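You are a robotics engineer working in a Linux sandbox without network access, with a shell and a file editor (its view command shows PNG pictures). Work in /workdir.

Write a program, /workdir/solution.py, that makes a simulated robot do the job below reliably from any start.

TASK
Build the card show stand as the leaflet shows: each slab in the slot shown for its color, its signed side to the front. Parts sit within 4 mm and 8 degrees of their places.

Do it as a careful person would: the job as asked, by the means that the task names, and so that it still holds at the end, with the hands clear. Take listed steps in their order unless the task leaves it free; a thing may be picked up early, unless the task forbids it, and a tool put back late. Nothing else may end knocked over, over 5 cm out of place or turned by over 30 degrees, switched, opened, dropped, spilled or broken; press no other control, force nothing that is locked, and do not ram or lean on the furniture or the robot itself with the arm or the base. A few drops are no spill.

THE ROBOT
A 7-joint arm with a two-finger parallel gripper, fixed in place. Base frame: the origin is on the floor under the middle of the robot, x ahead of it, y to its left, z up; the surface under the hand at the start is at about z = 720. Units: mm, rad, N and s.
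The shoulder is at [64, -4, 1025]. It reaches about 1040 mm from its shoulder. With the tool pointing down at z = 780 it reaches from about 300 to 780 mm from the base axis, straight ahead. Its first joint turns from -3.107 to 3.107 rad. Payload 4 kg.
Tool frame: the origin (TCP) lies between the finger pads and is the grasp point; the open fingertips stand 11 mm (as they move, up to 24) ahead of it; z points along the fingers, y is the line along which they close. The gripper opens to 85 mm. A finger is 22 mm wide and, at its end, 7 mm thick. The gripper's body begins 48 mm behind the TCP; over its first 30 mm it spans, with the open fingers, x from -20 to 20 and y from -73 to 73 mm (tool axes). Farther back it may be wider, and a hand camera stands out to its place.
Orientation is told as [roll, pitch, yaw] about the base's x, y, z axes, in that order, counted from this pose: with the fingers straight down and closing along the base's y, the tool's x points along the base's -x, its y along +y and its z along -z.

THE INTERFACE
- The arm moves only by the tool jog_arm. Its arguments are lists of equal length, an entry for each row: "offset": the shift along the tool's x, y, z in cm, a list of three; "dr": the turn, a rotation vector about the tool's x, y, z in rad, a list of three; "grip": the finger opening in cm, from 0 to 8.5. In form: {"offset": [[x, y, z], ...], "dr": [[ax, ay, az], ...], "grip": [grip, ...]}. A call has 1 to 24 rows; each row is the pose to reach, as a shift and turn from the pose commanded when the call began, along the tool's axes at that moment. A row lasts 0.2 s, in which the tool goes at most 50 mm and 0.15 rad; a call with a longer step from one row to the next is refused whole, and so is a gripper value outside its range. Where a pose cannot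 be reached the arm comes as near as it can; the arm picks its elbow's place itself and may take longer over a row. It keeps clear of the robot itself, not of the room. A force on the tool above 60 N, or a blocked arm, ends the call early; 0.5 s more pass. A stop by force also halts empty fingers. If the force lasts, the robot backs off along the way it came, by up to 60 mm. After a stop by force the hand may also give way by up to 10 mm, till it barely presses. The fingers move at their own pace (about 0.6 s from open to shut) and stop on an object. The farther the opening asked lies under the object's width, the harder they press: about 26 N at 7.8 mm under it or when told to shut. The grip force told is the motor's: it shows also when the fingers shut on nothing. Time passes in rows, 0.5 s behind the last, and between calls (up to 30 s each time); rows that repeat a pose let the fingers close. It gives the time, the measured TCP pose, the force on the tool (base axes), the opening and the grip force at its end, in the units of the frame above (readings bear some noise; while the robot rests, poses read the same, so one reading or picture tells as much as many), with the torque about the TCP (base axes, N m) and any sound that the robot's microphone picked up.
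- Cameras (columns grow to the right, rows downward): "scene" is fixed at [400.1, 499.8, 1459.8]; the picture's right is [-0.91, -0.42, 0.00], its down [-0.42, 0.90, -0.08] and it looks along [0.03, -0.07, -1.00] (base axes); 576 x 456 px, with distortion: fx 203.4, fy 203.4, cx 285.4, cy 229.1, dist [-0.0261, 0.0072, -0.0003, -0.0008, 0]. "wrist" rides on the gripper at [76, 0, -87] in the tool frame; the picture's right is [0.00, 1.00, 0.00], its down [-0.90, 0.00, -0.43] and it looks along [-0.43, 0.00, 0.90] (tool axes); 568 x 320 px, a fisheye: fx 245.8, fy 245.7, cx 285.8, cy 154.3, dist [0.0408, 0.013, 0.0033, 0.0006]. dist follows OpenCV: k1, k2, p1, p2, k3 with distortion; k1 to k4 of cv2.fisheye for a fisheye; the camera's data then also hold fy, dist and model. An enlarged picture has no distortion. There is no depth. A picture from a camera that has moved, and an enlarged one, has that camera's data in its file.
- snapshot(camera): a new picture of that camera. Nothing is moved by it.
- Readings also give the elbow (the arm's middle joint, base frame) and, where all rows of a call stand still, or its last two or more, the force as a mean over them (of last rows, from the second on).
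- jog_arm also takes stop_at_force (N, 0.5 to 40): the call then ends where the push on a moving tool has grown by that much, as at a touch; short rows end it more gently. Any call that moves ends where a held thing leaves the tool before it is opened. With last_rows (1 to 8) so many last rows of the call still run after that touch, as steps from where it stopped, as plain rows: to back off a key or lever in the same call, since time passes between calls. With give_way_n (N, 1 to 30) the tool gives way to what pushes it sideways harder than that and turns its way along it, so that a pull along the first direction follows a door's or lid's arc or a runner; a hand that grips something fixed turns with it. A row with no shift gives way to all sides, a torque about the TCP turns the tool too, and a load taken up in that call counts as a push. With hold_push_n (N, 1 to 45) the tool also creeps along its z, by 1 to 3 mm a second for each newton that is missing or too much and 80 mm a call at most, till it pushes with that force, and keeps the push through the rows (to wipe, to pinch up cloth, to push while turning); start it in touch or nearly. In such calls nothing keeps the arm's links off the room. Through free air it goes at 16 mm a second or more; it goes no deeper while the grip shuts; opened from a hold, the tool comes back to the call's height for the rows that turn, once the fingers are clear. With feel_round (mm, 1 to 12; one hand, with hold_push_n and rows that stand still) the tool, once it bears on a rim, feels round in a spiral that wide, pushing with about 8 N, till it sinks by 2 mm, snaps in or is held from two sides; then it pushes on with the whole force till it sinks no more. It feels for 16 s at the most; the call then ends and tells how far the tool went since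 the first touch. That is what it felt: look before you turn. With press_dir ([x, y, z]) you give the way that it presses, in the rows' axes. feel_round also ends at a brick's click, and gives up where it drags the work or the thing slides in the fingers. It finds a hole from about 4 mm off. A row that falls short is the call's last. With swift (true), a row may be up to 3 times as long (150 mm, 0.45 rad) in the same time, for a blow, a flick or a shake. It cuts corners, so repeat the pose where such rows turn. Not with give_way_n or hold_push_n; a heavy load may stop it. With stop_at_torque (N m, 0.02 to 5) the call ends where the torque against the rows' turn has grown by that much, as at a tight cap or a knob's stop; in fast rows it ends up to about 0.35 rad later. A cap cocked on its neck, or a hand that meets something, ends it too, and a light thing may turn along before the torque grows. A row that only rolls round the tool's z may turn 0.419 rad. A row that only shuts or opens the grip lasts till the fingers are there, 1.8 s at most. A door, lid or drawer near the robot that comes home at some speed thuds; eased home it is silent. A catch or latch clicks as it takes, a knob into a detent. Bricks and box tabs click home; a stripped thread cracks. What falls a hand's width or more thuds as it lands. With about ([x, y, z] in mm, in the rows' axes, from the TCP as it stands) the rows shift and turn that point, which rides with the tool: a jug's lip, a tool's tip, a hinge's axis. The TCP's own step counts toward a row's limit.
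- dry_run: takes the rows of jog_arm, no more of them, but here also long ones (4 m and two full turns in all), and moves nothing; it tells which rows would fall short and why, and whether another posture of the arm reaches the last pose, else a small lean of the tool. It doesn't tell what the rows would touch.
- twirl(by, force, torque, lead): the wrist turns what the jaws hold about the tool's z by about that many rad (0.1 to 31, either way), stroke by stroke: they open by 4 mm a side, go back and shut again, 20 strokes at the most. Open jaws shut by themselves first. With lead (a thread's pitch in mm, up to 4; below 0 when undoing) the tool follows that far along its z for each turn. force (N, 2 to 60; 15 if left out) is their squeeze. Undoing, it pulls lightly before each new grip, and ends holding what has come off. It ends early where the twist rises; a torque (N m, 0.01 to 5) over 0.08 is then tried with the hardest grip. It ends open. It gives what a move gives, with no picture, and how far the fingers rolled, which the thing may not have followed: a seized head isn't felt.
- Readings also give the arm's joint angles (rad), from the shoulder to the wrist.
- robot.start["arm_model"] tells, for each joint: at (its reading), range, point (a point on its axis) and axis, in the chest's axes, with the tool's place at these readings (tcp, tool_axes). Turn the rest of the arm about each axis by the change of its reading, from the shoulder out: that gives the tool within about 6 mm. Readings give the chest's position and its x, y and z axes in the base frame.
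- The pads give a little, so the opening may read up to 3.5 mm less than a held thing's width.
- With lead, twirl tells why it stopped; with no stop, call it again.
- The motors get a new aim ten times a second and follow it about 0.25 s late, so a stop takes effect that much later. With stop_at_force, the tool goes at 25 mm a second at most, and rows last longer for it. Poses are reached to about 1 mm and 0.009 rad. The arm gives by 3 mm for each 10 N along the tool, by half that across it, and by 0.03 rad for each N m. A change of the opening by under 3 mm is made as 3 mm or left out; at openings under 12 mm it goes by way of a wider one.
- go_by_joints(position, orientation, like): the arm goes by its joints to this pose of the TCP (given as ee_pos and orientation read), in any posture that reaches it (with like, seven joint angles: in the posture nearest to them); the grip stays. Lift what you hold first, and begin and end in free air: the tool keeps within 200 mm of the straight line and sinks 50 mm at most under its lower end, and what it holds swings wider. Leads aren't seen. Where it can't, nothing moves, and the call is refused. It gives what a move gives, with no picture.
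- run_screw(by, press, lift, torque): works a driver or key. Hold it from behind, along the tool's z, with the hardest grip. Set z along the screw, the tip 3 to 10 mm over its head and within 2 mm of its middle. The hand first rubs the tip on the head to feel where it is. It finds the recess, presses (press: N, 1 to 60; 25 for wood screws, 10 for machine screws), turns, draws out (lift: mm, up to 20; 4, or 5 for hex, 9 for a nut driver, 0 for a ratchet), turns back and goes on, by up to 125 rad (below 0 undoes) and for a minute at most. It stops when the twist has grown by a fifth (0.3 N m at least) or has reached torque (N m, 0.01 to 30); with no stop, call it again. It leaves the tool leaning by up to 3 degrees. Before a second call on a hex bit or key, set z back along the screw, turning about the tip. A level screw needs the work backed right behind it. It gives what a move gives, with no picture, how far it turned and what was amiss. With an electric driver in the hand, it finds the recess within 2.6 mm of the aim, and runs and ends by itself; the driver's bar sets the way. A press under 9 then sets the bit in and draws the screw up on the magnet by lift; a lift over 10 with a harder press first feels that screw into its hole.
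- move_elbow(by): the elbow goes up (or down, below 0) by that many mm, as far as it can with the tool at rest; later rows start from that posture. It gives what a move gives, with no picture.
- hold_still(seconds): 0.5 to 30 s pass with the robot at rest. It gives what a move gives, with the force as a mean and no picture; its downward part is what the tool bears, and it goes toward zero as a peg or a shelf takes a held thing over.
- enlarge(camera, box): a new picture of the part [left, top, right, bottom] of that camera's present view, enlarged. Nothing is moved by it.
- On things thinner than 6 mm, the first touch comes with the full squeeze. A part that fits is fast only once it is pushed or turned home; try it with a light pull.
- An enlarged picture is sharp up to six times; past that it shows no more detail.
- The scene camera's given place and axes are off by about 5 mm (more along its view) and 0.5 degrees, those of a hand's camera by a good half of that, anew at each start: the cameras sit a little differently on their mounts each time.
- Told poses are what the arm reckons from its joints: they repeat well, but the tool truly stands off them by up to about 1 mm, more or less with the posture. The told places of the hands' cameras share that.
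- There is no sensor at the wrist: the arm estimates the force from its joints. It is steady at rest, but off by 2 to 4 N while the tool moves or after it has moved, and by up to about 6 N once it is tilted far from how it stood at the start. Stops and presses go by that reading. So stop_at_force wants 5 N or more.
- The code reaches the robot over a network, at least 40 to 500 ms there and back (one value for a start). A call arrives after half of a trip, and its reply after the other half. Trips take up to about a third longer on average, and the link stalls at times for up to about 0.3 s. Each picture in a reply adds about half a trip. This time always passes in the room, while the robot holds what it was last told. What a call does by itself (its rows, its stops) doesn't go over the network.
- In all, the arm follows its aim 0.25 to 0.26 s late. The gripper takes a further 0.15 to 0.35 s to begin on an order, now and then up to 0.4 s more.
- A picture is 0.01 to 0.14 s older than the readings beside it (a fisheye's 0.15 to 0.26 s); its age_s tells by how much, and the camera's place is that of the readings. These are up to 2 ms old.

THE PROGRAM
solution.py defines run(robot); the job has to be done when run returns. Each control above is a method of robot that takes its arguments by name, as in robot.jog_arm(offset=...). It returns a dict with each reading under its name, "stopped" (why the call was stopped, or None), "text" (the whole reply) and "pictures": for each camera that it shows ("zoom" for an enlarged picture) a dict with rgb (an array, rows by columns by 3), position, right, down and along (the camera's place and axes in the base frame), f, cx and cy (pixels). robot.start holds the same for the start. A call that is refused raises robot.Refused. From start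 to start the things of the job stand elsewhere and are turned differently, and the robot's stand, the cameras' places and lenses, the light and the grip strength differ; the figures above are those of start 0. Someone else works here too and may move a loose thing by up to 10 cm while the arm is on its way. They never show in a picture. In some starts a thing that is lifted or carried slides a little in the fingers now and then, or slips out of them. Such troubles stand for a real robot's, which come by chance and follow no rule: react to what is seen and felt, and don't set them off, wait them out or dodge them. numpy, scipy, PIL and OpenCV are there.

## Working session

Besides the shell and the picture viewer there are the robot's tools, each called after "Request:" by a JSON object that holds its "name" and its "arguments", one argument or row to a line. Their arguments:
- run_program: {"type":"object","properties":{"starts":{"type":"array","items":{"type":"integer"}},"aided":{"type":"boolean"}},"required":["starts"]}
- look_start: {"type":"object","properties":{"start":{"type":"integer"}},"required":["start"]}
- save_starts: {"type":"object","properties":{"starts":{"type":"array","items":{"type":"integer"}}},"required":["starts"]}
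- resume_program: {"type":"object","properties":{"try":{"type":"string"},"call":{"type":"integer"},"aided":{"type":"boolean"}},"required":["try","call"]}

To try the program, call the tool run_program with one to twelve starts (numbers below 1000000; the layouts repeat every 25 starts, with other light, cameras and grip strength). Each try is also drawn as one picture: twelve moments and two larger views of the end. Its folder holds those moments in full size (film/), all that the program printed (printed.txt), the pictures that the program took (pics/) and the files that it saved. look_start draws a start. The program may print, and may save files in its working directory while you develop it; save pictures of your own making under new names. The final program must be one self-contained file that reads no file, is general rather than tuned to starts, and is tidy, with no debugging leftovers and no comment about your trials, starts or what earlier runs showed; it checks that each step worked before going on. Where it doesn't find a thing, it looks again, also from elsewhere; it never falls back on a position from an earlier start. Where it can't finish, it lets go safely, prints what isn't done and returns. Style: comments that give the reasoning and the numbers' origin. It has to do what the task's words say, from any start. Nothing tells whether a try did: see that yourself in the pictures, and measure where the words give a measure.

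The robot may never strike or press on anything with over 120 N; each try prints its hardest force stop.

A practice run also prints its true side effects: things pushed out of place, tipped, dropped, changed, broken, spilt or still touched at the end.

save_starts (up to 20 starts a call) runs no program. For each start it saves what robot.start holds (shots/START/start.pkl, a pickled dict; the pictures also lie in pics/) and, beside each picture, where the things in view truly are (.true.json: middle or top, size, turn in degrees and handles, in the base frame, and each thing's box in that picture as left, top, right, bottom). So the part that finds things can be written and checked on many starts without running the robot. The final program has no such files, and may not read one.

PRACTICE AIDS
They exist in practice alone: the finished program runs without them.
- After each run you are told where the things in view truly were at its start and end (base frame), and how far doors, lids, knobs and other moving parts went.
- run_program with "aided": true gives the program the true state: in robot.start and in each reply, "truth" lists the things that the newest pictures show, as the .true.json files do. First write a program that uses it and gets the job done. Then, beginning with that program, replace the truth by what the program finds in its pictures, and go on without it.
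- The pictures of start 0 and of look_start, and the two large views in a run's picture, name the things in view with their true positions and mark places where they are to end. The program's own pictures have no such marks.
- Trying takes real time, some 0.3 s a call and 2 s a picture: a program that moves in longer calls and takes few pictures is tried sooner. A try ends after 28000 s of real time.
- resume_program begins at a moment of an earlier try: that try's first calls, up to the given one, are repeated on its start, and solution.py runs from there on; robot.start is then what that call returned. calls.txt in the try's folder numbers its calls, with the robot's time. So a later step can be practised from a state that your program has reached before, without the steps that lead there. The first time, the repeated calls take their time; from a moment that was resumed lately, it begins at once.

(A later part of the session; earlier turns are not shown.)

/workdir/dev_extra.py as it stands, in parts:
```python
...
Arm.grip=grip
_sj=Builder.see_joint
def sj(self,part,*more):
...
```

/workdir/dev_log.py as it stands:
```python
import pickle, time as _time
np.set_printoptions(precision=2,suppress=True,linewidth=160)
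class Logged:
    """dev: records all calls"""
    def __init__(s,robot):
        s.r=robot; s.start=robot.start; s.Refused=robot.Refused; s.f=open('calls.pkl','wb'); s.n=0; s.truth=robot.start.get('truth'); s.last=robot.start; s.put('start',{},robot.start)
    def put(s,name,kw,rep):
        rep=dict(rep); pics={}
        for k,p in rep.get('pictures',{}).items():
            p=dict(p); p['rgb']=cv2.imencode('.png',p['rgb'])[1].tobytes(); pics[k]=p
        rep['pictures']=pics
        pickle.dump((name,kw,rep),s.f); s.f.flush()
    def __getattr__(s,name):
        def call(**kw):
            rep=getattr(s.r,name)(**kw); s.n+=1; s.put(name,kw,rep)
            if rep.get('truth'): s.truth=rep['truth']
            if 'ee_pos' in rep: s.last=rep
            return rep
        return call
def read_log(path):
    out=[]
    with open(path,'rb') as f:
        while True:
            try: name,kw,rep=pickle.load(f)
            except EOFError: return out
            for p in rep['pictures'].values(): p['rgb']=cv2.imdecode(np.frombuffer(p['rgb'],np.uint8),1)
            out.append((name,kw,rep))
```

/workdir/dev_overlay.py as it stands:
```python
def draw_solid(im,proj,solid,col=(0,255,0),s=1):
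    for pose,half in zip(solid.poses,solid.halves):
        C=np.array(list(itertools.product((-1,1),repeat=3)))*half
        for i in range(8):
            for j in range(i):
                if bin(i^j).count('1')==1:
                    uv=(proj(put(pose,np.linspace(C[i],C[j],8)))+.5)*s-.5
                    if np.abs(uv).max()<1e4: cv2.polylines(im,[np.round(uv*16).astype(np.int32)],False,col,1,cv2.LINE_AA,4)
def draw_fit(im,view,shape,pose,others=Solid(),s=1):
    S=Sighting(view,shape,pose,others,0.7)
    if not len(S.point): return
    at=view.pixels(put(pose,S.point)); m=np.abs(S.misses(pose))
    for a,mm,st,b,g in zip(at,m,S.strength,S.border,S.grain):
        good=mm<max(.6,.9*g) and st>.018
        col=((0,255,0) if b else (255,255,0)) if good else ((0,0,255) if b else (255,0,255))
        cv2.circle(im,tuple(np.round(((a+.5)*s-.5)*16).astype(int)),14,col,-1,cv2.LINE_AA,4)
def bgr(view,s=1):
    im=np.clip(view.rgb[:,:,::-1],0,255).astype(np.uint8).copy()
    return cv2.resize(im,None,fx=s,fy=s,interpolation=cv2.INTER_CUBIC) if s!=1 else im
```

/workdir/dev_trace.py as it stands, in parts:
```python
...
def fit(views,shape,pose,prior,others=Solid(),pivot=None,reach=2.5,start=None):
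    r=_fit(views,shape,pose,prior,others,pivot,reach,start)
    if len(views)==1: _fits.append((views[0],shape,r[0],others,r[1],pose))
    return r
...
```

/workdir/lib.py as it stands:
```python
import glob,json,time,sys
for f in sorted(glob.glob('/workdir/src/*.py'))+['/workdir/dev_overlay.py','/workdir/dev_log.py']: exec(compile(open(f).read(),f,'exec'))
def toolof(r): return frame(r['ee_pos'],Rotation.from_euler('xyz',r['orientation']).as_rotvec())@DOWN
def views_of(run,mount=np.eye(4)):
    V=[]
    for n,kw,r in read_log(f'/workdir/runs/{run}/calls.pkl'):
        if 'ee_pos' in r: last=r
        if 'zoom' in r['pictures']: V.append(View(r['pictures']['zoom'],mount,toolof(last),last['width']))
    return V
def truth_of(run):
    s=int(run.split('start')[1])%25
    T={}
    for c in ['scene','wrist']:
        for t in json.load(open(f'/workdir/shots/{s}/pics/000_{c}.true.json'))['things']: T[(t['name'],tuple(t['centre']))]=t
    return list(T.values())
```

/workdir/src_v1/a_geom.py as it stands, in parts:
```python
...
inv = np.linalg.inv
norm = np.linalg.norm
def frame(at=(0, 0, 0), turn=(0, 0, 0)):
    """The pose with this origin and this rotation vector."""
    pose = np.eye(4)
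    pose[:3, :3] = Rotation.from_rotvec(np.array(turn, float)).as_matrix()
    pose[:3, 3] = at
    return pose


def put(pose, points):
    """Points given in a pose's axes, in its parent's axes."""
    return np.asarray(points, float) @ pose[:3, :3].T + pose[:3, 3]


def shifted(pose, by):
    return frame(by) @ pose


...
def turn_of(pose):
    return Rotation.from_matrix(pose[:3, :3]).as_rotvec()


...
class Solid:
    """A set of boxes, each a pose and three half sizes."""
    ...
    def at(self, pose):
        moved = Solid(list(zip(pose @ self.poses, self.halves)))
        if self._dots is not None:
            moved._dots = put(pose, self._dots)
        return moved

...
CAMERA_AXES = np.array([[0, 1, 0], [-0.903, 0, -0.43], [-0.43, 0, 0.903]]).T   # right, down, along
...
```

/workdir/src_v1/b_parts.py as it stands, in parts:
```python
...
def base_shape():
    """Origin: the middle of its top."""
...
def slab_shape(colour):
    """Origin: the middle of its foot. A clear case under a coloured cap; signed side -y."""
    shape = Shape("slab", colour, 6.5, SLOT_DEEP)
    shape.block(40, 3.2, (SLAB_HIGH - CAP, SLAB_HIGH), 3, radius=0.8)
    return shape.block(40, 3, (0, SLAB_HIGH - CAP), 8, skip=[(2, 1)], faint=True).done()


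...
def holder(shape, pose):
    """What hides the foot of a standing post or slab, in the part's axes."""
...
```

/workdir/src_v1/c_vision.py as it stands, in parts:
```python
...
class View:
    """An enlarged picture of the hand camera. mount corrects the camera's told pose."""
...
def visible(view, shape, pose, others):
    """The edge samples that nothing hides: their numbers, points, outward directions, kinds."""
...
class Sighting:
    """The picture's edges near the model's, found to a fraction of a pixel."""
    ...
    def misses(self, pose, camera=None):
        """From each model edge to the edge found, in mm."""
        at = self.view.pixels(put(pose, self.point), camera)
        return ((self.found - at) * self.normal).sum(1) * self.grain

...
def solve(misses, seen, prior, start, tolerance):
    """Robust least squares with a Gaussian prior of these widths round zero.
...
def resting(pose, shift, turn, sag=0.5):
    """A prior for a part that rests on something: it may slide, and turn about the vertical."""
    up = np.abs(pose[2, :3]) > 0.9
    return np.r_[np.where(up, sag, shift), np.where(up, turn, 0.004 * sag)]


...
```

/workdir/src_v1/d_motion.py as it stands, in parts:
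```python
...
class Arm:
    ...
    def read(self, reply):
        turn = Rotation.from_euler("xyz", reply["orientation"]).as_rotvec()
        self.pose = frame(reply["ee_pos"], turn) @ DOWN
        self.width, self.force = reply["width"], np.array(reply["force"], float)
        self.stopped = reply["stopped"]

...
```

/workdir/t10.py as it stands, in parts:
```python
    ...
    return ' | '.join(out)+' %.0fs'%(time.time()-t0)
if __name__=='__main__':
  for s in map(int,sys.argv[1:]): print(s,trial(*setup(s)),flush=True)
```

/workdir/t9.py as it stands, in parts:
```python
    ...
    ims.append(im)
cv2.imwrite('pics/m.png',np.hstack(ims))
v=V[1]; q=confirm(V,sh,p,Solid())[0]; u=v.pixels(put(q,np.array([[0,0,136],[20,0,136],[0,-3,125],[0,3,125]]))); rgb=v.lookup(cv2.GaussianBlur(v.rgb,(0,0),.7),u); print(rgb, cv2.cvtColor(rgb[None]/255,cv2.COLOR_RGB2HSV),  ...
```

```bash
cd /workdir && for s in 2 3 5 8; do echo == $s; grep -v 'pic' runs/015_start$s/trace.txt | awk '/see_loose/{buf=""; c=0} {buf=buf"\n"$0} /cut short/{c++} /see_built/{if(c>0) print buf}' | sed 's/stopped in row/row/; s/the force on the tool changed by as much a*s*//; s/ stand \(\[[^]]*\]\).*/ st \1/; s/see_joint//; s/ w 6.*\(\[[^]]*\] \[[^]]*\]\) \[\]/ \1/' | cut -c7-110 | grep -v "^$" | head -42; done
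```

```text
== 2
#190 see_loose purple slab [0.1 0.3 0.2] [ 0  0 -5] [1.0]
#201  held [ 0.3 -0.1 -0.7] [  1 -11   1] st [-0.  -0.7  0.3]
#204 carry roll 0.00/0.00 depth 15.0 q [498.08   1.24  -1.4 ] 
#205  held [-0.  -0.   0.2] [ 0  0 -1] st [0.4 0.2 0.1]
#212   cut short row 6:  F [-0.7 -0.8  0.5] [  0.2  -0.3 -14.6] [ 1  5 -2]
#214  held [0.1 0.2 0.2] [ 0  0 -1] st [-0.1  0.3 -0.1]
#221   cut short row 5:  F [-0.1 -1.6  1.2] [  0.5  -0.  -15.1] [2 5 0]
#223  held [-0.2 -0.1 -0.1] [0 1 0] st [ 0.1 -0.1 -0.1]
#230 insert off [ 1.3 -0.1  0.2] F [-1.2 -1.2  3.6] None 
#234 see_built purple slab [-0.2 -0.1  0. ] [-2 -4  1] [0.96, 1.0]
#264 see_loose blue slab [-0.1 -0.1  0.4] [ 0  0 -7] [1.0]
#275  held [ 0.9 -0.6 -1.2] [ -3 -12   1] st [-0.3 -0.2 -0.3]
#278 carry roll 0.08/0.17 depth 14.9 q [554.44   1.31  -1.25] 
#279  held [ 0.  -0.1  0.2] [-1  0  1] st [ 0.4 -0.1  0.3]
#286   cut short row 5:  F [-0.7 -2.5  1.6] [ -2.6   1.4 -12.7] [ 0  3 -3]
#288  held [-0.3  0.3 -0.2] [0 1 0] st [-0.3  0.1  0. ]
#295   cut short row 5:  F [-0.6 -0.8  2.4] [ -2.5  -0.2 -12.7] [-1  2 -3]
#297  held [-0.  -0.3 -0. ] [0 1 0] st [ 0.2 -0.2  0. ]
#304 insert off [1.5 0.1 0. ] F [-2.1 -1.9 -0.9] None 
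#308 see_built blue slab [-0.  -0.4 -0.1] [-4 -3  6] [0.91, 0.95]
#311 see_loose red slab [0.1 0.3 0.3] [ 1  0 -7] [1.0]
#322  held [ 0.2 -0.4 -0.1] [  1 -14   0] st [ 0.  -0.7 -0.1]
#325 carry roll 0.11/0.17 depth 11.2 q [595.37   1.22  -1.31] 
#326  held [0.1 0.4 0.1] [0 1 0] st [0.3 0.2 0.4]
#333   cut short row 5:  F [-0.1 -0.3  0.9] [ 0.8  0.5 -9.6] [-7  6  4]
#335  held [ 0.2  0.2 -0.1] [ 0  0 -1] st [ 0.1 -0.  -0.1]
#342   cut short row 5:  F [-1.6  0.7  1.5] [ 0.2  1.5 -9.8] [2 2 4]
#344  held [-0.1  0.  -0. ] [ 0  0 -1] st [-0.1  0.2  0. ]
#351 insert off [ 1.6 -0.1  0.3] F [-0.5 -0.7 -0.7] None 
#355 see_built red slab [-0.8  0.5  4.6] [ 9 -5 -3] [0.69, 0.7, 0.99]
== 3
#118 see_loose right short post [0.1 0.4 0.3] [  0   0 -14] [1.0]
#128  held [ 1.8 -0.2 -6.6] [  3 -31   0] st [ 0.1 -0.9  0.5]
#129 carry roll 0.00/0.00 depth 15.0 q [441.18   0.77   0.8 ] 
#130  held [-0.1  0.2  0.1] [1 1 0] st [-0.3  0.3 -0. ]
#135   cut short row 6:  F [-1.9  1.   0.2] w 20.0 [ -1.4  -0.9 -13.2] [-3  3 -1] []
#137  held [ 0.1 -0.1  0.3] [1 0 0] st [ 0.4  0.  -0.2]
#142   cut short row 6:  F [-2.1  2.4 -0.8] w 20.0 [ -2.2   0.1 -13.6] [-4  3 -1] []
#144  held [0.2 0.2 0.1] [ 1 -1  0] st [-0.3  0.2  0. ]
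#149   cut short row 6:  F [-0.1  1.6 -0.5] w 20.0 [ -2.6  -0.3 -12.7] [ 2 -4 -3] []
#151  held [-1.6 -0.1  2. ] [ 0 18  0] st [ 0.1 -0.  -0.2]
#153   cut short row 5:  F [0.2 1.5 0.3] w 20.0 [ -2.    0.3 -14.7] [ 4 -3 -2] []
#155  held [-0.2  0.1  1.2] [ 0 11  0] st [-0.1  0.2  0.1]
#160 insert off [0.2 0.2 0.7] F [-2.8  0.9  2.9] None 
#163 see_built right short post [-0.1  0.2  0.3] [4 3 0] [1.0, 1.0]
#212 see_loose purple slab [-0.3  0.2  0.2] [0 0 1] [1.0]
#223  held [ 2.1 -0.3 -5.4] [ -1 -10  -1] st [-0.4  0.  -0.3]
#226 carry roll 0.00/0.00 depth 15.0 q [534.25   1.29  -0.34] 
#227  held [ 0.2 -0.1 -0.1] [0 0 1] st [ 0.2 -0.1  0.1]
#234   cut short row 5:  F [-2.   1.5 -0.2] [ -0.   -0.1 -15.1] [-4  6 -1]
#236  held [ 0.   0.4 -0.2] [0 0 0] st [ 0.   0.3 -0.1]
#243   cut short row 6:  F [0.2 0.9 0.8] [  1.4   0.5 -15.4] [-4 -2 -1]
#245  held [-0.  -0.3 -0.1] [0 0 1] st [-0.1 -0.5  0.1]
#252 insert off [ 1.   0.2 -0.3] F [-1.7  1.9  0. ] None 
#256 see_built purple slab [-0.2 -0.7 -0.1] [-5 -3  1] [0.96, 1.0]
== 5
#163 see_loose orange slab [0.  0.9 0.1] [1 0 9] [1.0]
#174  held [ 0.6  0.8 -0.6] [  2 -15   0] st [-0.3 -0.  -0.1]
#177 carry roll 0.00/0.00 depth 15.0 q [584.34   1.35  -0.88] 
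#178  held [ 0.1 -0.1  0.2] [0 0 0] st [0.4 0.1 0. ]
#182   cut short row 6:  F [-0.2 -0.2  0.9] [  0.6  -1.3 -14.6] [-3  3 -5]
#184  held [-0. -0. -0.] [-1  0  1] st [-0.1 -0.1 -0.1]
#191   cut short row 7:  F [ 0.2 -0.6  1.4] [  0.3   0.3 -14.2] [-2  5 -6]
#193  held [ 0.1 -0.2 -0.1] [ 0  0 -1] st [ 0.3 -0.2 -0.2]
#200 insert off [ 1.1  0.3 -0. ] F [0.6 0.  2.7] None 
#204 see_built orange slab [-0.3 -0.1  0.6] [-1 -5 -5] [0.93, 1.0]
#261 see_loose blue slab [ 0.3  0.5 -0.2] [ 0  0 -8] [1.0]
#272  held [0.1 0.5 0.9] [  0 -16   0] st [-0.4  0.  -0.7]
#275 carry roll 0.06/0.09 depth 15.0 q [581.73   1.3   -1.14] 
#276  held [ 0.2 -0.5 -1.8] [-3  4  0] st [ 0.5 -0.1  0.4]
#283   cut short row 4:  F [-0.9 -0.5  0.9] [ -0.7   1.3 -14.8] [-2 -2 -1]
#285  held [0.1 0.1 0. ] [-1  0  0] st [-0.1  0.   0.1]
#289   cut short row 5:  F [ 0.2 -1.  -0.9] [  0.    0.3 -14.7] [-2  1  0]
#291  held [-0.2 -0.2 -0. ] [0 0 0] st [-0.  -0.  -0.1]
#297 insert off [ 0.6 -0.3 -0.2] F [0.  0.3 1.3] None 
#301 see_built blue slab [-0.2  1.9 -0.2] [-4 -8  8] [0.88, 0.63, 1.0]
#304 see_loose red slab [-0.1  0.3  0.1] [ 1  0 -6] [1.0]
#315  held [ 0.7  0.9 -0.9] [  2 -16  -1] st [-0.3  0.1  0.1]
#318 carry roll 0.11/0.17 depth 11.2 q [652.1    1.36  -1.06] 
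#319  held [ 0.1 -0.3  0.2] [0 1 0] st [-0.2 -0.2  0.3]
#324   cut short row 6:  F [ 1.3 -0.1  1.1] [ 0.4  0.8 -9.8] [-3  4  3]
#326  held [-0.   0.4  0.1] [0 0 1] st [0.2 0.2 0.3]
#333   cut short row 5:  F [ 1.4 -1.5  1.5] [ -0.1   0.9 -10.3] [-3 -2  2]
#335  held [ 0.2 -0.2 -0. ] [0 0 0] st [-0.  -0.1  0.2]
#342   cut short row 7:  F [ 0.1 -0.7 -0.3] [-0.7  0.7 -8.1] [-3 -3  2]
#344  held [-0.   0.1 -0.2] [ 0 -1  0] st [ 0.2 -0.2  0.1]
#351   cut short row 6:  F [ 0.1 -1.3 -0.5] [  1.    1.1 -10.4] [-3 -1  2]
#353  held [-0.  -0.1  0.2] [0 0 1] st [-0.1 -0.  -0. ]
#360   cut short row 5:  F [ 1.1 -1.2  0. ] [ -0.5   0.7 -10.6] [-2 -1  1]
#362  held [-0.4  0.   0.1] [ 0  2 -1] st [-0.1  0.   0.2]
#369   cut short row 6:  F [ 1.7 -1.5  0.2] [ 0.1  0.9 -8.5] [-2 -4  2]
#371  held [ 0.   0.2 -0.1] [0 0 0] st [0.1 0.2 0. ]
#376 insert off [ 1.9  0.3 -0.2] F [-0.8 -1.5  0.3] None 
#380 see_built red slab [-0.   0.4  1.5] [ 3  3 -1] [0.65, 0.62, 1.0]
== 8
#161 see_loose orange slab [-0.4  0.1  0.3] [ 0  0 -3] [1.0]
#170  held [ 0.8  0.5 -0.7] [ -1 -15   0] st [-0.1  0.9  0. ]
#173 carry roll 0.00/0.00 depth 15.0 q [618.37   1.41  -0.  ] 
#174  held [ 0.1  0.  -0. ] [-1  0  0] st [ 0.2 -0.2  0. ]
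#181   cut short row 6:  F [1.9 0.5 0.3] [  0.3   0.8 -14.1] [-2  3  0]
#183  held [-0.  -0.2 -0. ] [0 0 0] st [-0.4  0.2  0. ]
#190   cut short row 6:  F [-0.1  0.6  2.3] [  0.1  -0.  -14.5] [-3  4  1]
#192  held [-0.  -0.1  0. ] [0 0 0] st [ 0.3 -0.1 -0. ]
#199   cut short row 6:  F [1.  1.4 0.4] [  0.3  -0.3 -13.1] [-3  3  1]
#201  held [ 0.1 -0.1 -0. ] [0 0 0] st [-0.3  0.  -0. ]
#208   cut short row 5:  F [0.3 1.9 0.1] [  0.5   0.2 -14.8] [-1  4  1]
#210  held [-0.2  0.1 -0.1] [-1  1  0] st [0.1 0.1 0. ]
#217   cut short row 6:  F [-0.8  0.6  2.4] [  0.6  -0.2 -13.6] [-1  5  0]
#219  held [0.3 0.1 0.1] [0 0 0] st [ 0.3 -0.1 -0.1]
#226   cut short row 7:  F [-0.9 -0.3  0.3] [ -0.    0.4 -14.5] [-2  7  2]
#228  held [-0.1  0.1  0.1] [1 0 0] st [-0.2 -0.   0.2]
#235 insert off [ 1.4 -0.1 -0.2] F [ 1.2 -0.4  2.5] None 
#239 see_built orange slab [-0.2 -0.3  0.2] [-6 -7 -9] [0.92, 1.0]
#299 see_loose blue slab [ 0.1 -0.4  0.1] [-1  0 -7] [1.0]
#308  held [-5.   0.5 -5.9] [ 0 34 -1] st [ 0.4  0.1 -0.4]
#311 carry roll 0.06/0.09 depth 15.0 q [533.81   1.2   -0.2 ] 
#312  held [-0.5  0.2 -0.3] [0 1 0] st [-0.5 -0.4  0.3]
#319   cut short row 5:  F [ 0.  -0.1  1. ] [ -0.4   0.3 -16.5] [0 2 5]
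#321  held [ 0.1 -0.1  0.1] [0 0 1] st [ 0.1 -0.1 -0.1]
#328   cut short row 5:  F [1.4 0.2 2. ] [ -0.6   0.5 -15.6] [-1 -1  4]
#330  held [-2.4 -0.   0.7] [ 0 21  1] st [-0.  -0.  -0.1]
#335   cut short row 5:  F [1.5 0.3 1.1] [ -0.8   0.5 -15.4] [-2  3  2]
#337  held [ 4.2 -0.5 -1. ] [ -3 -33   0] st [-0.1 -0.1  0.2]
#344 insert off [-1.4 -0.1  0.7] F [-2.3 -1.   4.7] None 
#348 see_built blue slab [-0.2  0.9 -0.2] [8 8 1] [0.92, 1.0]
```

```bash
cd /workdir && cat > t13.py <<'E'
exec(open('/workdir/lib.py').read())
import re
def load(run):
    L=read_log(f'/workdir/runs/{run}/calls.pkl'); T=open(f'/workdir/runs/{run}/trace.txt').read()
    m=re.search(r'calibrate \[([^\]]*)\] \[([^\]]*)\]',T); mount=frame(np.array(m[1].split(),float),np.array(m[2].split(),float)/1000)
    V={}
    for k,(n,kw,r) in enumerate(L):
        if 'ee_pos' in r: last=r
        if 'zoom' in r['pictures']: V[k]=View(r['pictures']['zoom'],mount,toolof(last),last['width']); V[k].truth=r.get('truth')
    return L,T,V
if __name__=='__main__':
    L,T,V=load('015_start2')
    print([k for k in V if 185<k<235])
    print(T[T.index('see_loose purple')-12:][:500])
    ks=[190,198,202,203,206,207]
    ks=[k for k in V if 189<k<208]
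    ims=[bgr(V[k]) for k in ks]
    for im,k in zip(ims,ks): cv2.putText(im,str(k),(5,20),0,.7,(255,255,255),2)
    ims=[im[:,150:418] for im in ims]
    cv2.imwrite('pics/m.png',np.hstack(ims))
    print(V[206].truth[:3])
E
python3 t13.py
```

```text
[187, 190, 197, 201, 202, 203, 205, 206, 207, 214, 215, 216, 223, 224, 225, 234]

  320 #190 see_loose purple slab [0.1 0.3 0.2] [ 0  0 -5] [1.0]
  329 #197 ref pic
  331 #198 pick w 6.5 tilt 0.00 z 132 q [630.1    1.21   2.29] 
  340 #201 see_joint held [ 0.3 -0.1 -0.7] [  1 -11   1] stand [-0.  -0.7  0.3] [-1 -1  0] [1.0, 0.91, 0.78]
  340 #203 extra pics
  343 #204 carry roll 0.00/0.00 depth 15.0 q [498.08   1.24  -1.4 ] 
  343 #205 see_joint held [-0.  -0.   0.2] [ 0  0 -1] stand [0.4 0.2 0.1] [0 0 1] [1.0, 1.0, 0.93, 0.75]
  343 #207 extra pics
  349 #212   cut short st
[{'name': 'display base', 'centre': [431.0, 270.0, 732.0], 'size': [250.0, 170.0, 24.0], 'yaw': 141.0, 'tilt': 0, 'foot_top_z': [720.0, 744.0]}, {'name': 'short post', 'centre': [511.0, 205.0, 770.0], 'size': [20.0, 20.0, 83.0], 'yaw': -39.0, 'tilt': 0, 'foot_top_z': [729.0, 812.0]}, {'name': 'short post', 'centre': [352.0, 335.0, 770.0], 'size': [20.0, 20.0, 83.0], 'yaw': -39.0, 'tilt': 0, 'foot_top_z': [729.0, 812.0]}]
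```

View /workdir/pics/m.png

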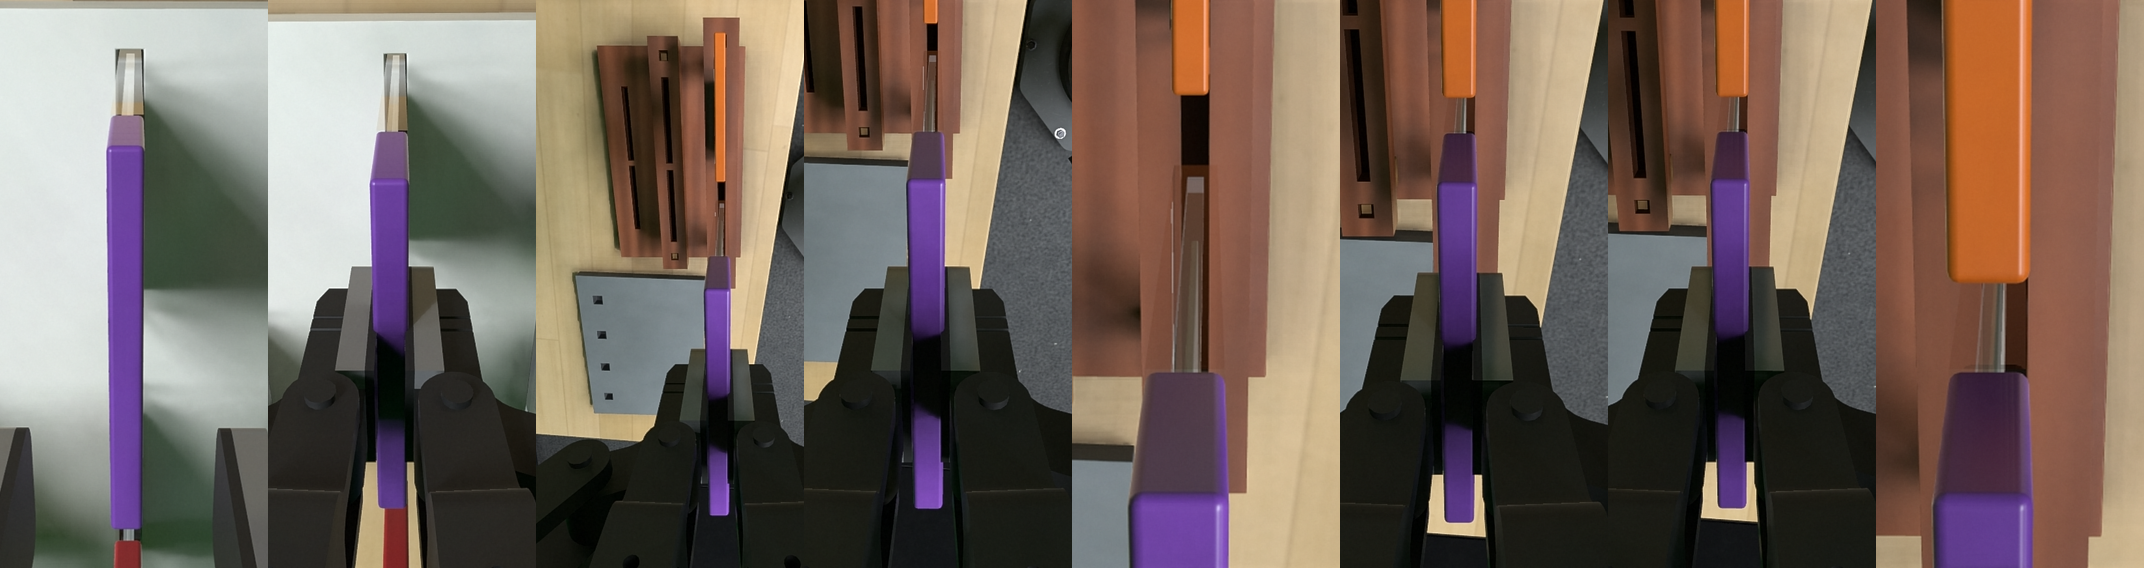

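```bash
cd /workdir && cat > t14.py <<'E'
exec(open('/workdir/t13.py').read().split("if __name__")[0])
rows=[]
for s in (2,5,6,7,8,9):
    L,T,V=load(f'015_start{s}')
    ks=[]
    for blk in T.split('see_loose')[1:]:
        if 'slab' not in blk[:16]: continue
        e=[int(k) for k in re.findall(r'#(\d+) extra',blk)]
        ks+=e[:2]
    ims=[]
    for k in ks:
        im=bgr(V[k])[100:290,230:360].copy(); cv2.putText(im,f'{s}:{k}',(2,12),0,.45,(0,255,255),1); ims.append(im)
    while len(ims)<12: ims.append(np.zeros_like(ims[0]))
    rows.append(np.hstack(ims))
cv2.imwrite('pics/m.png',np.vstack(rows))
E
python3 t14.py
```

```text
(no output)
```

View /workdir/pics/m.png

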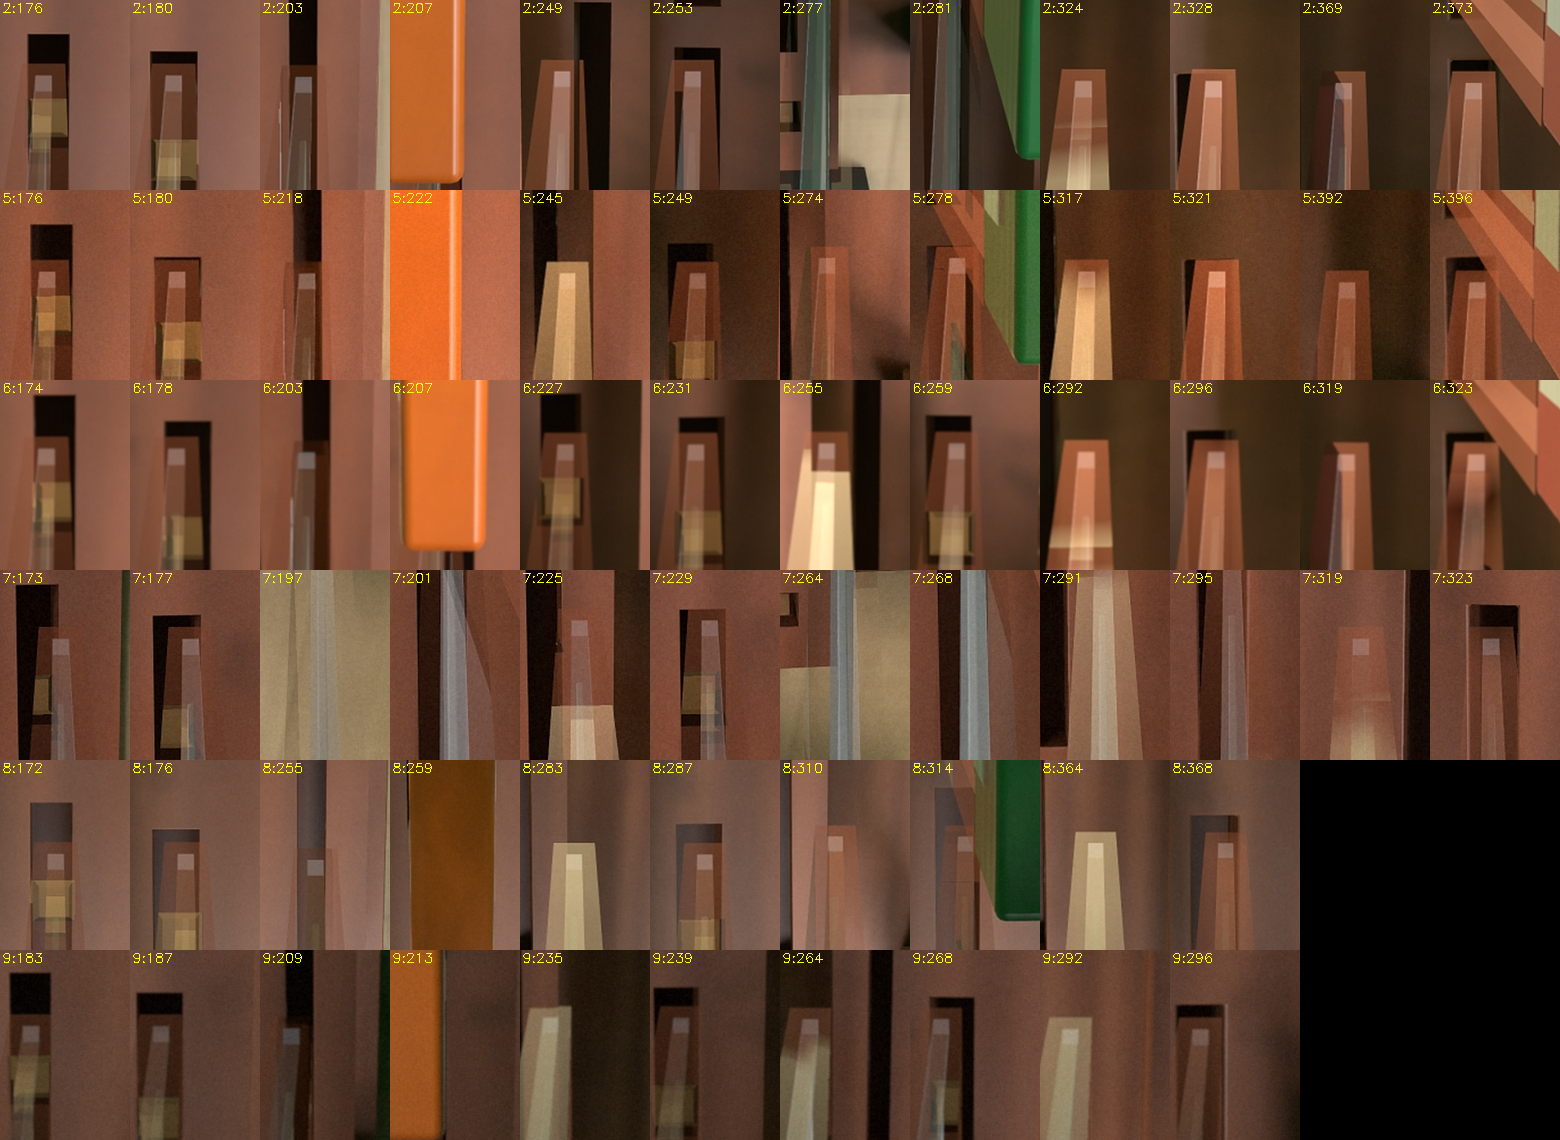

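```bash
cd /workdir && cat > t15.py <<'E'
exec(open('/workdir/t13.py').read().split("if __name__")[0])
def edges(view,shape,pose,reach=2.5):
    S=Sighting(view,shape,pose,Solid(),reach); ch=visible(view,shape,pose,Solid())[0]
    m=S.misses(pose); out={}
    for e in np.unique(shape.edge_number[ch]):
        k=(shape.edge_number[ch]==e)&(S.strength>0.01); i=ch[shape.edge_number[ch]==e][0]
        if abs(shape.tangent[i,1])>.9 and k.any():
            near=np.sign(shape.point[i,0])==np.sign(put(inv(pose),view.eye)[0])
            out[('n' if near else 'f')+'%d'%shape.point[i,2]]=round(float(np.median(m[k])),1)
    return out
for s in (2,5,8):
    L,T,V=load(f'015_start{s}'); tr=truth_of(f'015_start{s}')
    for blk in re.split(r'\n(?=[ \d]+#\d+ see_loose)',T)[1:]:
        m=re.search(r'#(\d+) see_loose (\w+) slab',blk)
        if not m: continue
        k0=int(m[1]); sh=slab_shape(m[2]); kr=int(re.search(r'#(\d+) ref',blk)[1]); ex=[int(k)-1 for k in re.findall(r'#(\d+) extra',blk)]
        tool=V[kr].tool
        t=min((t for t in tr if 'slab' in t['name']),key=lambda t:norm(np.array(t['centre'])[:2]-tool[:2,3]))
        p0=frame([*t['centre'][:2],726],Z*np.radians(t['yaw']))
        p1,m1=fit([V[k0]],sh,p0,resting(p0,2.5,.05,.3),holder(sh,p0).at(p0),np.zeros(3),3)
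        p2,m2=fit([V[kr]],sh,p1,resting(p0,2.5,.05,.3),holder(sh,p0).at(p0),np.zeros(3),3)
        side=np.sign(put(inv(p1),V[kr].eye)[0])
        g=inv(p1)@tool
        print(s,m[2][:3],'side',side,'ref-loose',np.round((inv(p1)@p2)[:3,3],1),'loose',edges(V[k0],sh,p1),'ref',edges(V[kr],sh,p1),'held',edges(V[ex[0]],sh,V[ex[0]].tool@inv(g)))
E
python3 t15.py | sed "s/'//g"
```

```text
2 ora side -1.0 ref-loose [0.3 1.3 0.5] loose {n108: 0.1, n136: 0.5, f136: 0.2, n0: -0.4} ref {n108: -0.3, n136: -0.4, f136: 0.8, n0: -1.4} held {n108: 1.3, n136: 1.2, f136: -0.6, n0: -0.3}
2 pur side -1.0 ref-loose [-0.   0.   0.5] loose {n108: 0.1, n136: 0.5, f136: 0.3, n0: -0.3} ref {n108: -0.1, n136: 0.1, f136: 0.6, n0: -1.0} held {n108: 1.2, n136: 1.3, f136: -0.6, n0: 0.0}
2 gre side 1.0 ref-loose [ 0.2 -0.7  0.4] loose {f136: 0.3, n108: 0.1, n136: 0.5, n0: -0.2} ref {f136: 0.4, n108: 0.1, n136: 0.6, n0: -0.8} held {f136: 0.6, n108: -0.1, n136: 0.2, n0: -0.2}
2 blu side -1.0 ref-loose [0.  0.6 0.5] loose {n108: 0.1, n136: 0.3, f136: 0.3, n0: -2.4} ref {n108: -0.2, n136: -0.8, f136: 0.7} held {n108: 1.1, n136: 1.3, f136: -0.8}
2 red side -1.0 ref-loose [-0.1  0.   0.4] loose {n108: 0.1, n136: 0.5, f136: 0.2, n0: -0.3} ref {n108: 0.1, n136: 0.4, f136: 0.5, n0: -1.2} held {n108: 1.4, n136: 1.2, f136: -0.6, n0: 0.9}
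2 yel side -1.0 ref-loose [-0.1 -0.1  0.4] loose {n108: 0.2, n136: -0.0, f136: 0.2, n0: -0.4} ref {n108: -0.0, n136: 0.0, f136: 0.4, n0: -1.0} held {n108: -0.1, n136: 0.1, f136: 0.5, n0: 0.1}
5 ora side -1.0 ref-loose [-0.2 -0.2  0.3] loose {n108: 0.1, n136: 0.5, f136: 0.1, n0: -0.6} ref {n108: 0.1, n136: -0.5, f136: 0.2, n0: -1.2} held {n108: 1.7, n136: 1.4, f136: -0.8, n0: 0.0}
5 pur side -1.0 ref-loose [-0.2  0.2  0.3] loose {n108: 0.1, n136: 0.5, f136: 0.2, n0: -0.5} ref {n108: 0.1, n136: 0.3, f136: 0.2, n0: -1.3} held {n108: 1.1, n136: 0.9, f136: -0.2, n0: -0.3}
5 gre side -1.0 ref-loose [-0.1  0.6  0.3] loose {n108: 0.1, n136: -0.2, f136: 0.2, n0: -0.9} ref {n108: -0.0, n136: 0.1, f136: 0.3, n0: -1.7} held {n108: 0.1, n136: 0.3, f136: 0.2, n0: 0.1}
5 blu side -1.0 ref-loose [-0.4  0.   0.2] loose {n108: 0.1, n136: 0.5, f136: 0.1, n0: -0.6} ref {n108: 0.4, n136: 0.3, f136: -0.1, n0: -0.8} held {n108: 1.7, n136: 1.4, f136: -1.0, n0: 0.1}
5 red side -1.0 ref-loose [0.3 0.4 0.2] loose {n108: 0.1, n136: 0.5, f136: 0.2, n0: -0.5} ref {n108: -0.3, n136: 0.1, f136: 0.4, n0: -1.7} held {n108: 1.4, n136: 1.1, f136: -0.9, n0: 0.7}
5 yel side -1.0 ref-loose [-0.3 -0.1  0.2] loose {n108: 0.1, n136: 0.1, f136: 0.2, n0: -0.7} ref {n108: 0.2, n136: 0.4, f136: -0.0, n0: -1.4} held {n108: 0.2, n136: 0.7, f136: 0.2, n0: 0.4}
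8 ora side -1.0 ref-loose [-0.8 -0.3  0.5] loose {n108: 0.1, n136: 0.6, f136: 0.3, n0: -0.7} ref {n108: 0.6, n136: -0.0, f136: 0.0, n0: -1.6} held {n108: 1.3, n136: 1.0, f136: -0.5, n0: 0.2}
8 pur side -1.0 ref-loose [-0.4  0.2  0.4] loose {n108: 0.1, n136: 0.6, f136: 0.2, n0: -0.8} ref {n108: 0.3, n136: 0.5, f136: 0.2, n0: -1.4} held {n108: 0.4, n136: 0.5, f136: 0.1, n0: -0.2}
8 gre side -1.0 ref-loose [-0.   0.6  0.2] loose {n108: 0.1, n136: -0.0, f136: 0.1, n0: -0.9} ref {n108: -0.1, n136: 0.1, f136: 0.2, n0: -1.6} held {n108: -0.2, n136: 0.3, f136: 0.3, n0: -0.4}
8 blu side -1.0 ref-loose [ 0.  -0.6  0.5] loose {n108: 0.1, n136: 0.6, f136: 0.2, n0: -0.8} ref {n108: -0.1, n136: 0.2, f136: 0.5, n0: -1.6} held {n108: 2.4, n136: 2.1, f136: -0.3, n0: 0.8}
8 red side -1.0 ref-loose [-0.4 -0.9  0.3] loose {n108: 0.1, n136: 0.6, f136: 0.2, n0: -0.7} ref {n108: 0.3, n136: 0.8, f136: 0.0, n0: -1.3} held {n108: 2.4, n136: 1.7, n0: 1.6}
```

```bash
cd /workdir && cat > t16.py <<'E'
exec(open('/workdir/t13.py').read().split("if __name__")[0])
L,T,V=load('015_start2')
print(L[201][2].keys()); print(L[201][2]['text'][:600])
for k in V:
    if 160<k<235 or k<30:
        c=inv(V[k].tool)@V[k].told; print(k,np.round(c[:3,3],2),np.round(turn_of(inv(frame(turn=Rotation.from_matrix(CAMERA_AXES).as_rotvec()))@c)*1000,1),np.round(L[k-1][2].get('orientation',[0]*3),3),L[k-1][1].keys() if 0 else '')
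E
python3 t16.py
```

```text
dict_keys(['stopped', 'text', '1.52 times; it has an f, cx and cy of its own', 'truth', 'pictures'])
1.52 times; it has an f, cx and cy of its own
2 [ 75.97   0.21 -87.39] [-1.9  0.4 -1.2] [-0.    0.2  -0.26] 
4 [ 76.2    0.24 -87.17] [-2.  -0.4 -1.6] [ 0.    0.2  -0.53] 
6 [ 76.     0.29 -87.11] [-1.9  0.5 -1. ] [ 0.    0.2  -0.78] 
8 [ 76.35   0.3  -87.2 ] [-3.2 -0.1 -2. ] [ 0.    0.2  -1.04] 
10 [ 76.34   0.39 -87.36] [-1.   1.4 -0.1] [-0.   0.2 -1.3] 
12 [ 76.67   0.31 -87.29] [-1.4  2.1 -1.7] [-0.    0.2  -1.57] 
14 [ 76.04   0.21 -87.38] [-2.4 -0.  -1. ] [-0.    0.2  -0.38] 
16 [ 76.53   0.39 -87.54] [-0.9  1.5 -1.2] [ 0.    0.2  -1.49] 
18 [ 76.27   0.16 -87.58] [ 0.4  3.  -0.8] [ 0.   -0.25 -2.58] 
20 [ 76.69   0.3  -86.76] [ 0.5  2.2 -1. ] [-0.01  0.55 -2.59] 
22 [ 76.86  -0.09 -87.33] [ 0.1  2.  -0.9] [-0.  -0.   2.6] 
24 [ 76.33  -0.35 -87.36] [ 1.1 -1.2 -2.1] [-0.   0.2  1.5] 
27 [ 76.86   0.29 -87.02] [-0.   2.6 -1. ] [-0.    0.85 -2.3 ] 
161 [ 75.89   0.48 -87.57] [-2.5 -0.2 -1.2] [-0.2  -0.   -0.68] 
163 [ 75.72   0.18 -87.33] [-1.5  0.4 -1.2] [-0.01  0.   -0.72] 
170 [ 75.63   0.39 -87.53] [-1.4 -0.2 -1.8] [-0.01  0.   -0.72] 
174 [ 76.65  -0.24 -87.42] [ 1.4 -0.1 -0.5] [0.   0.01 2.46] 
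175 [ 76.73  -0.3  -87.42] [ 1.4 -0.  -0.6] [0 0 0] 
176 [ 76.73  -0.3  -87.42] [ 1.4 -0.  -0.6] [0 0 0] 
178 [ 76.65  -0.24 -87.42] [ 1.4 -0.3 -1. ] [0.   0.01 2.46] 
179 [ 76.59  -0.31 -87.42] [ 1.3 -0.2 -1. ] [0 0 0] 
180 [ 76.73  -0.3  -87.42] [ 1.3 -0.2 -1. ] [0 0 0] 
187 [ 76.69  -0.26 -87.39] [ 0.8  1.2 -0. ] [0.   0.   2.46] 
190 [ 75.94   0.25 -87.47] [-1.8 -0.3 -1.5] [ 0.    0.   -0.72] 
197 [ 75.81   0.83 -87.1 ] [-2.7 -0.4 -2.1] [ 0.    0.   -0.73] 
201 [ 76.69  -0.72 -87.22] [ 1.5  2.  -1.8] [0.01 0.01 2.46] 
202 [ 76.69  -0.72 -87.22] [ 1.5  2.  -1.9] [0 0 0] 
203 [ 76.69  -0.72 -87.22] [ 1.5  2.  -1.9] [0 0 0] 
205 [ 76.57  -0.52 -87.56] [ 2.6  0.8 -1.7] [-0.    0.01  2.46] 
206 [ 76.57  -0.52 -87.66] [ 2.6  0.8 -1.8] [0 0 0] 
207 [ 76.57  -0.52 -87.66] [ 2.6  0.8 -1.7] [0 0 0] 
214 [ 76.39  -0.23 -87.66] [ 2.2  0.7 -0.5] [-0.    0.02  2.46] 
215 [ 76.32  -0.17 -87.77] [ 2.3  0.6 -0.5] [0 0 0] 
216 [ 76.32  -0.17 -87.77] [ 2.3  0.6 -0.6] [0 0 0] 
223 [ 76.53  -0.21 -87.56] [ 2.2  0.5 -0.5] [-0.    0.02  2.46] 
224 [ 76.52  -0.07 -87.46] [ 2.2  0.7 -0.5] [0 0 0] 
225 [ 76.52  -0.07 -87.46] [ 2.2  0.7 -0.5] [0 0 0] 
234 [ 76.52  -0.64 -87.51] [ 1.3  2.2 -1.4] [-0.    0.02  2.46] 
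```

```bash
cd /workdir && cat > t17.py <<'E'
exec(open('/workdir/t13.py').read().split("if __name__")[0])
base=base_shape()
for s in (2,3,5,6,7,8,9):
    L,T,V=load(f'015_start{s}')
    m=re.search(r'#(\d+) calibrate .* base \[([^\]]*)\] (\S+)',T); k=int(m[1]); P=frame(np.array(m[2].split(),float),Z*np.radians(float(m[3])))
    views=[V[j] for j in V if j<=k][-6:]
    st=L[0][2]; w=st['pictures']['wrist']; C0=inv(toolof(st))@frame(w['position'],Rotation.from_matrix(np.array([w['right'],w['down'],w['along']]).T).as_rotvec())
    seen=[Sighting(v,base,fit([v],base,P,[2,2,2,.005,.005,.01])[0],Solid(),1.0) for v in views]
    for name in ('cam','tool'):
        def misses(values):
            pose, mount = P @ frame(*values[6:12].reshape(2, 3)), frame(*values[:6].reshape(2, 3))
            return np.concatenate([s.misses(pose, shifted((s.view.told if name=='cam' else s.view.tool@C0) @ mount, slack)) for s, slack in zip(seen, values[12:].reshape(-1, 3))])
        prior = np.r_[[4] * 3, [0.01] * 3, 6, 6, 1.5, 0.002, 0.002, 0.03, [0.25] * 3 * len(views)]
        values = np.zeros(len(prior))
        for tolerance in (30, 3, 0.7): values = solve(misses, seen, prior, values, tolerance)
        print(s,name,'slack rms %.2f'%values[12:].std(),'med miss %.3f'%np.median(np.abs(misses(values))),values[:3],values[3:6]*1000,'z %.1f'%(P[2,3]+values[8]),C0[:3,3] if name=='cam' else '')
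E
python3 t17.py
```

```text
2 cam slack rms 0.12 med miss 0.074 [2.03 0.74 2.54] [ 3.09  0.31 -1.67] z 744.9 [ 75.7    0.15 -87.2 ]
2 tool slack rms 0.13 med miss 0.075 [ 1.75 -0.05  2.93] [4.22 1.63 0.72] z 744.0 
3 cam slack rms 0.11 med miss 0.080 [-0.77  1.68  0.94] [10.41  3.27 -1.06] z 745.1 [ 77.12   0.4  -87.65]
3 tool slack rms 0.22 med miss 0.084 [-0.78  2.15  2.31] [11.31  1.92 -1.12] z 744.3 
5 cam slack rms 0.09 med miss 0.060 [ 2.25 -0.98  0.85] [-3.04 -4.83  4.66] z 744.8 [ 75.8  -0.3 -87.4]
5 tool slack rms 0.11 med miss 0.066 [ 2.5  -1.66  1.36] [-3.2  -4.24  8.34] z 744.0 
6 cam slack rms 0.14 med miss 0.142 [2.09 1.81 3.57] [ 1.79 -1.49 -0.82] z 744.9 [ 76.8   -0.15 -87.2 ]
6 tool slack rms 0.18 med miss 0.137 [1.59 1.94 4.59] [ 5.87  0.49 -2.11] z 744.0 
7 cam slack rms 0.19 med miss 0.110 [-0.82  1.88  7.26] [ 0.7  -0.03  3.61] z 744.3 [ 76.5   -0.17 -87.2 ]
7 tool slack rms 0.20 med miss 0.109 [-0.76  1.68  8.03] [-1.8  -0.84  0.72] z 743.4 
8 cam slack rms 0.15 med miss 0.089 [ 0.13 -2.09 -0.73] [-1.17  0.68 -1.75] z 744.9 [ 76.23  -0.15 -87.25]
8 tool slack rms 0.07 med miss 0.088 [ 0.55 -2.47 -0.5 ] [-0.34  1.28 -0.62] z 744.6 
9 cam slack rms 0.16 med miss 0.110 [ 4.76  1.01 -1.83] [-6.59 -2.75 -3.02] z 744.4 [ 76.8   -0.23 -87.3 ]
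9 tool slack rms 0.20 med miss 0.111 [ 5.06  1.41 -1.3 ] [-7.2  -2.83 -2.98] z 744.0 
```

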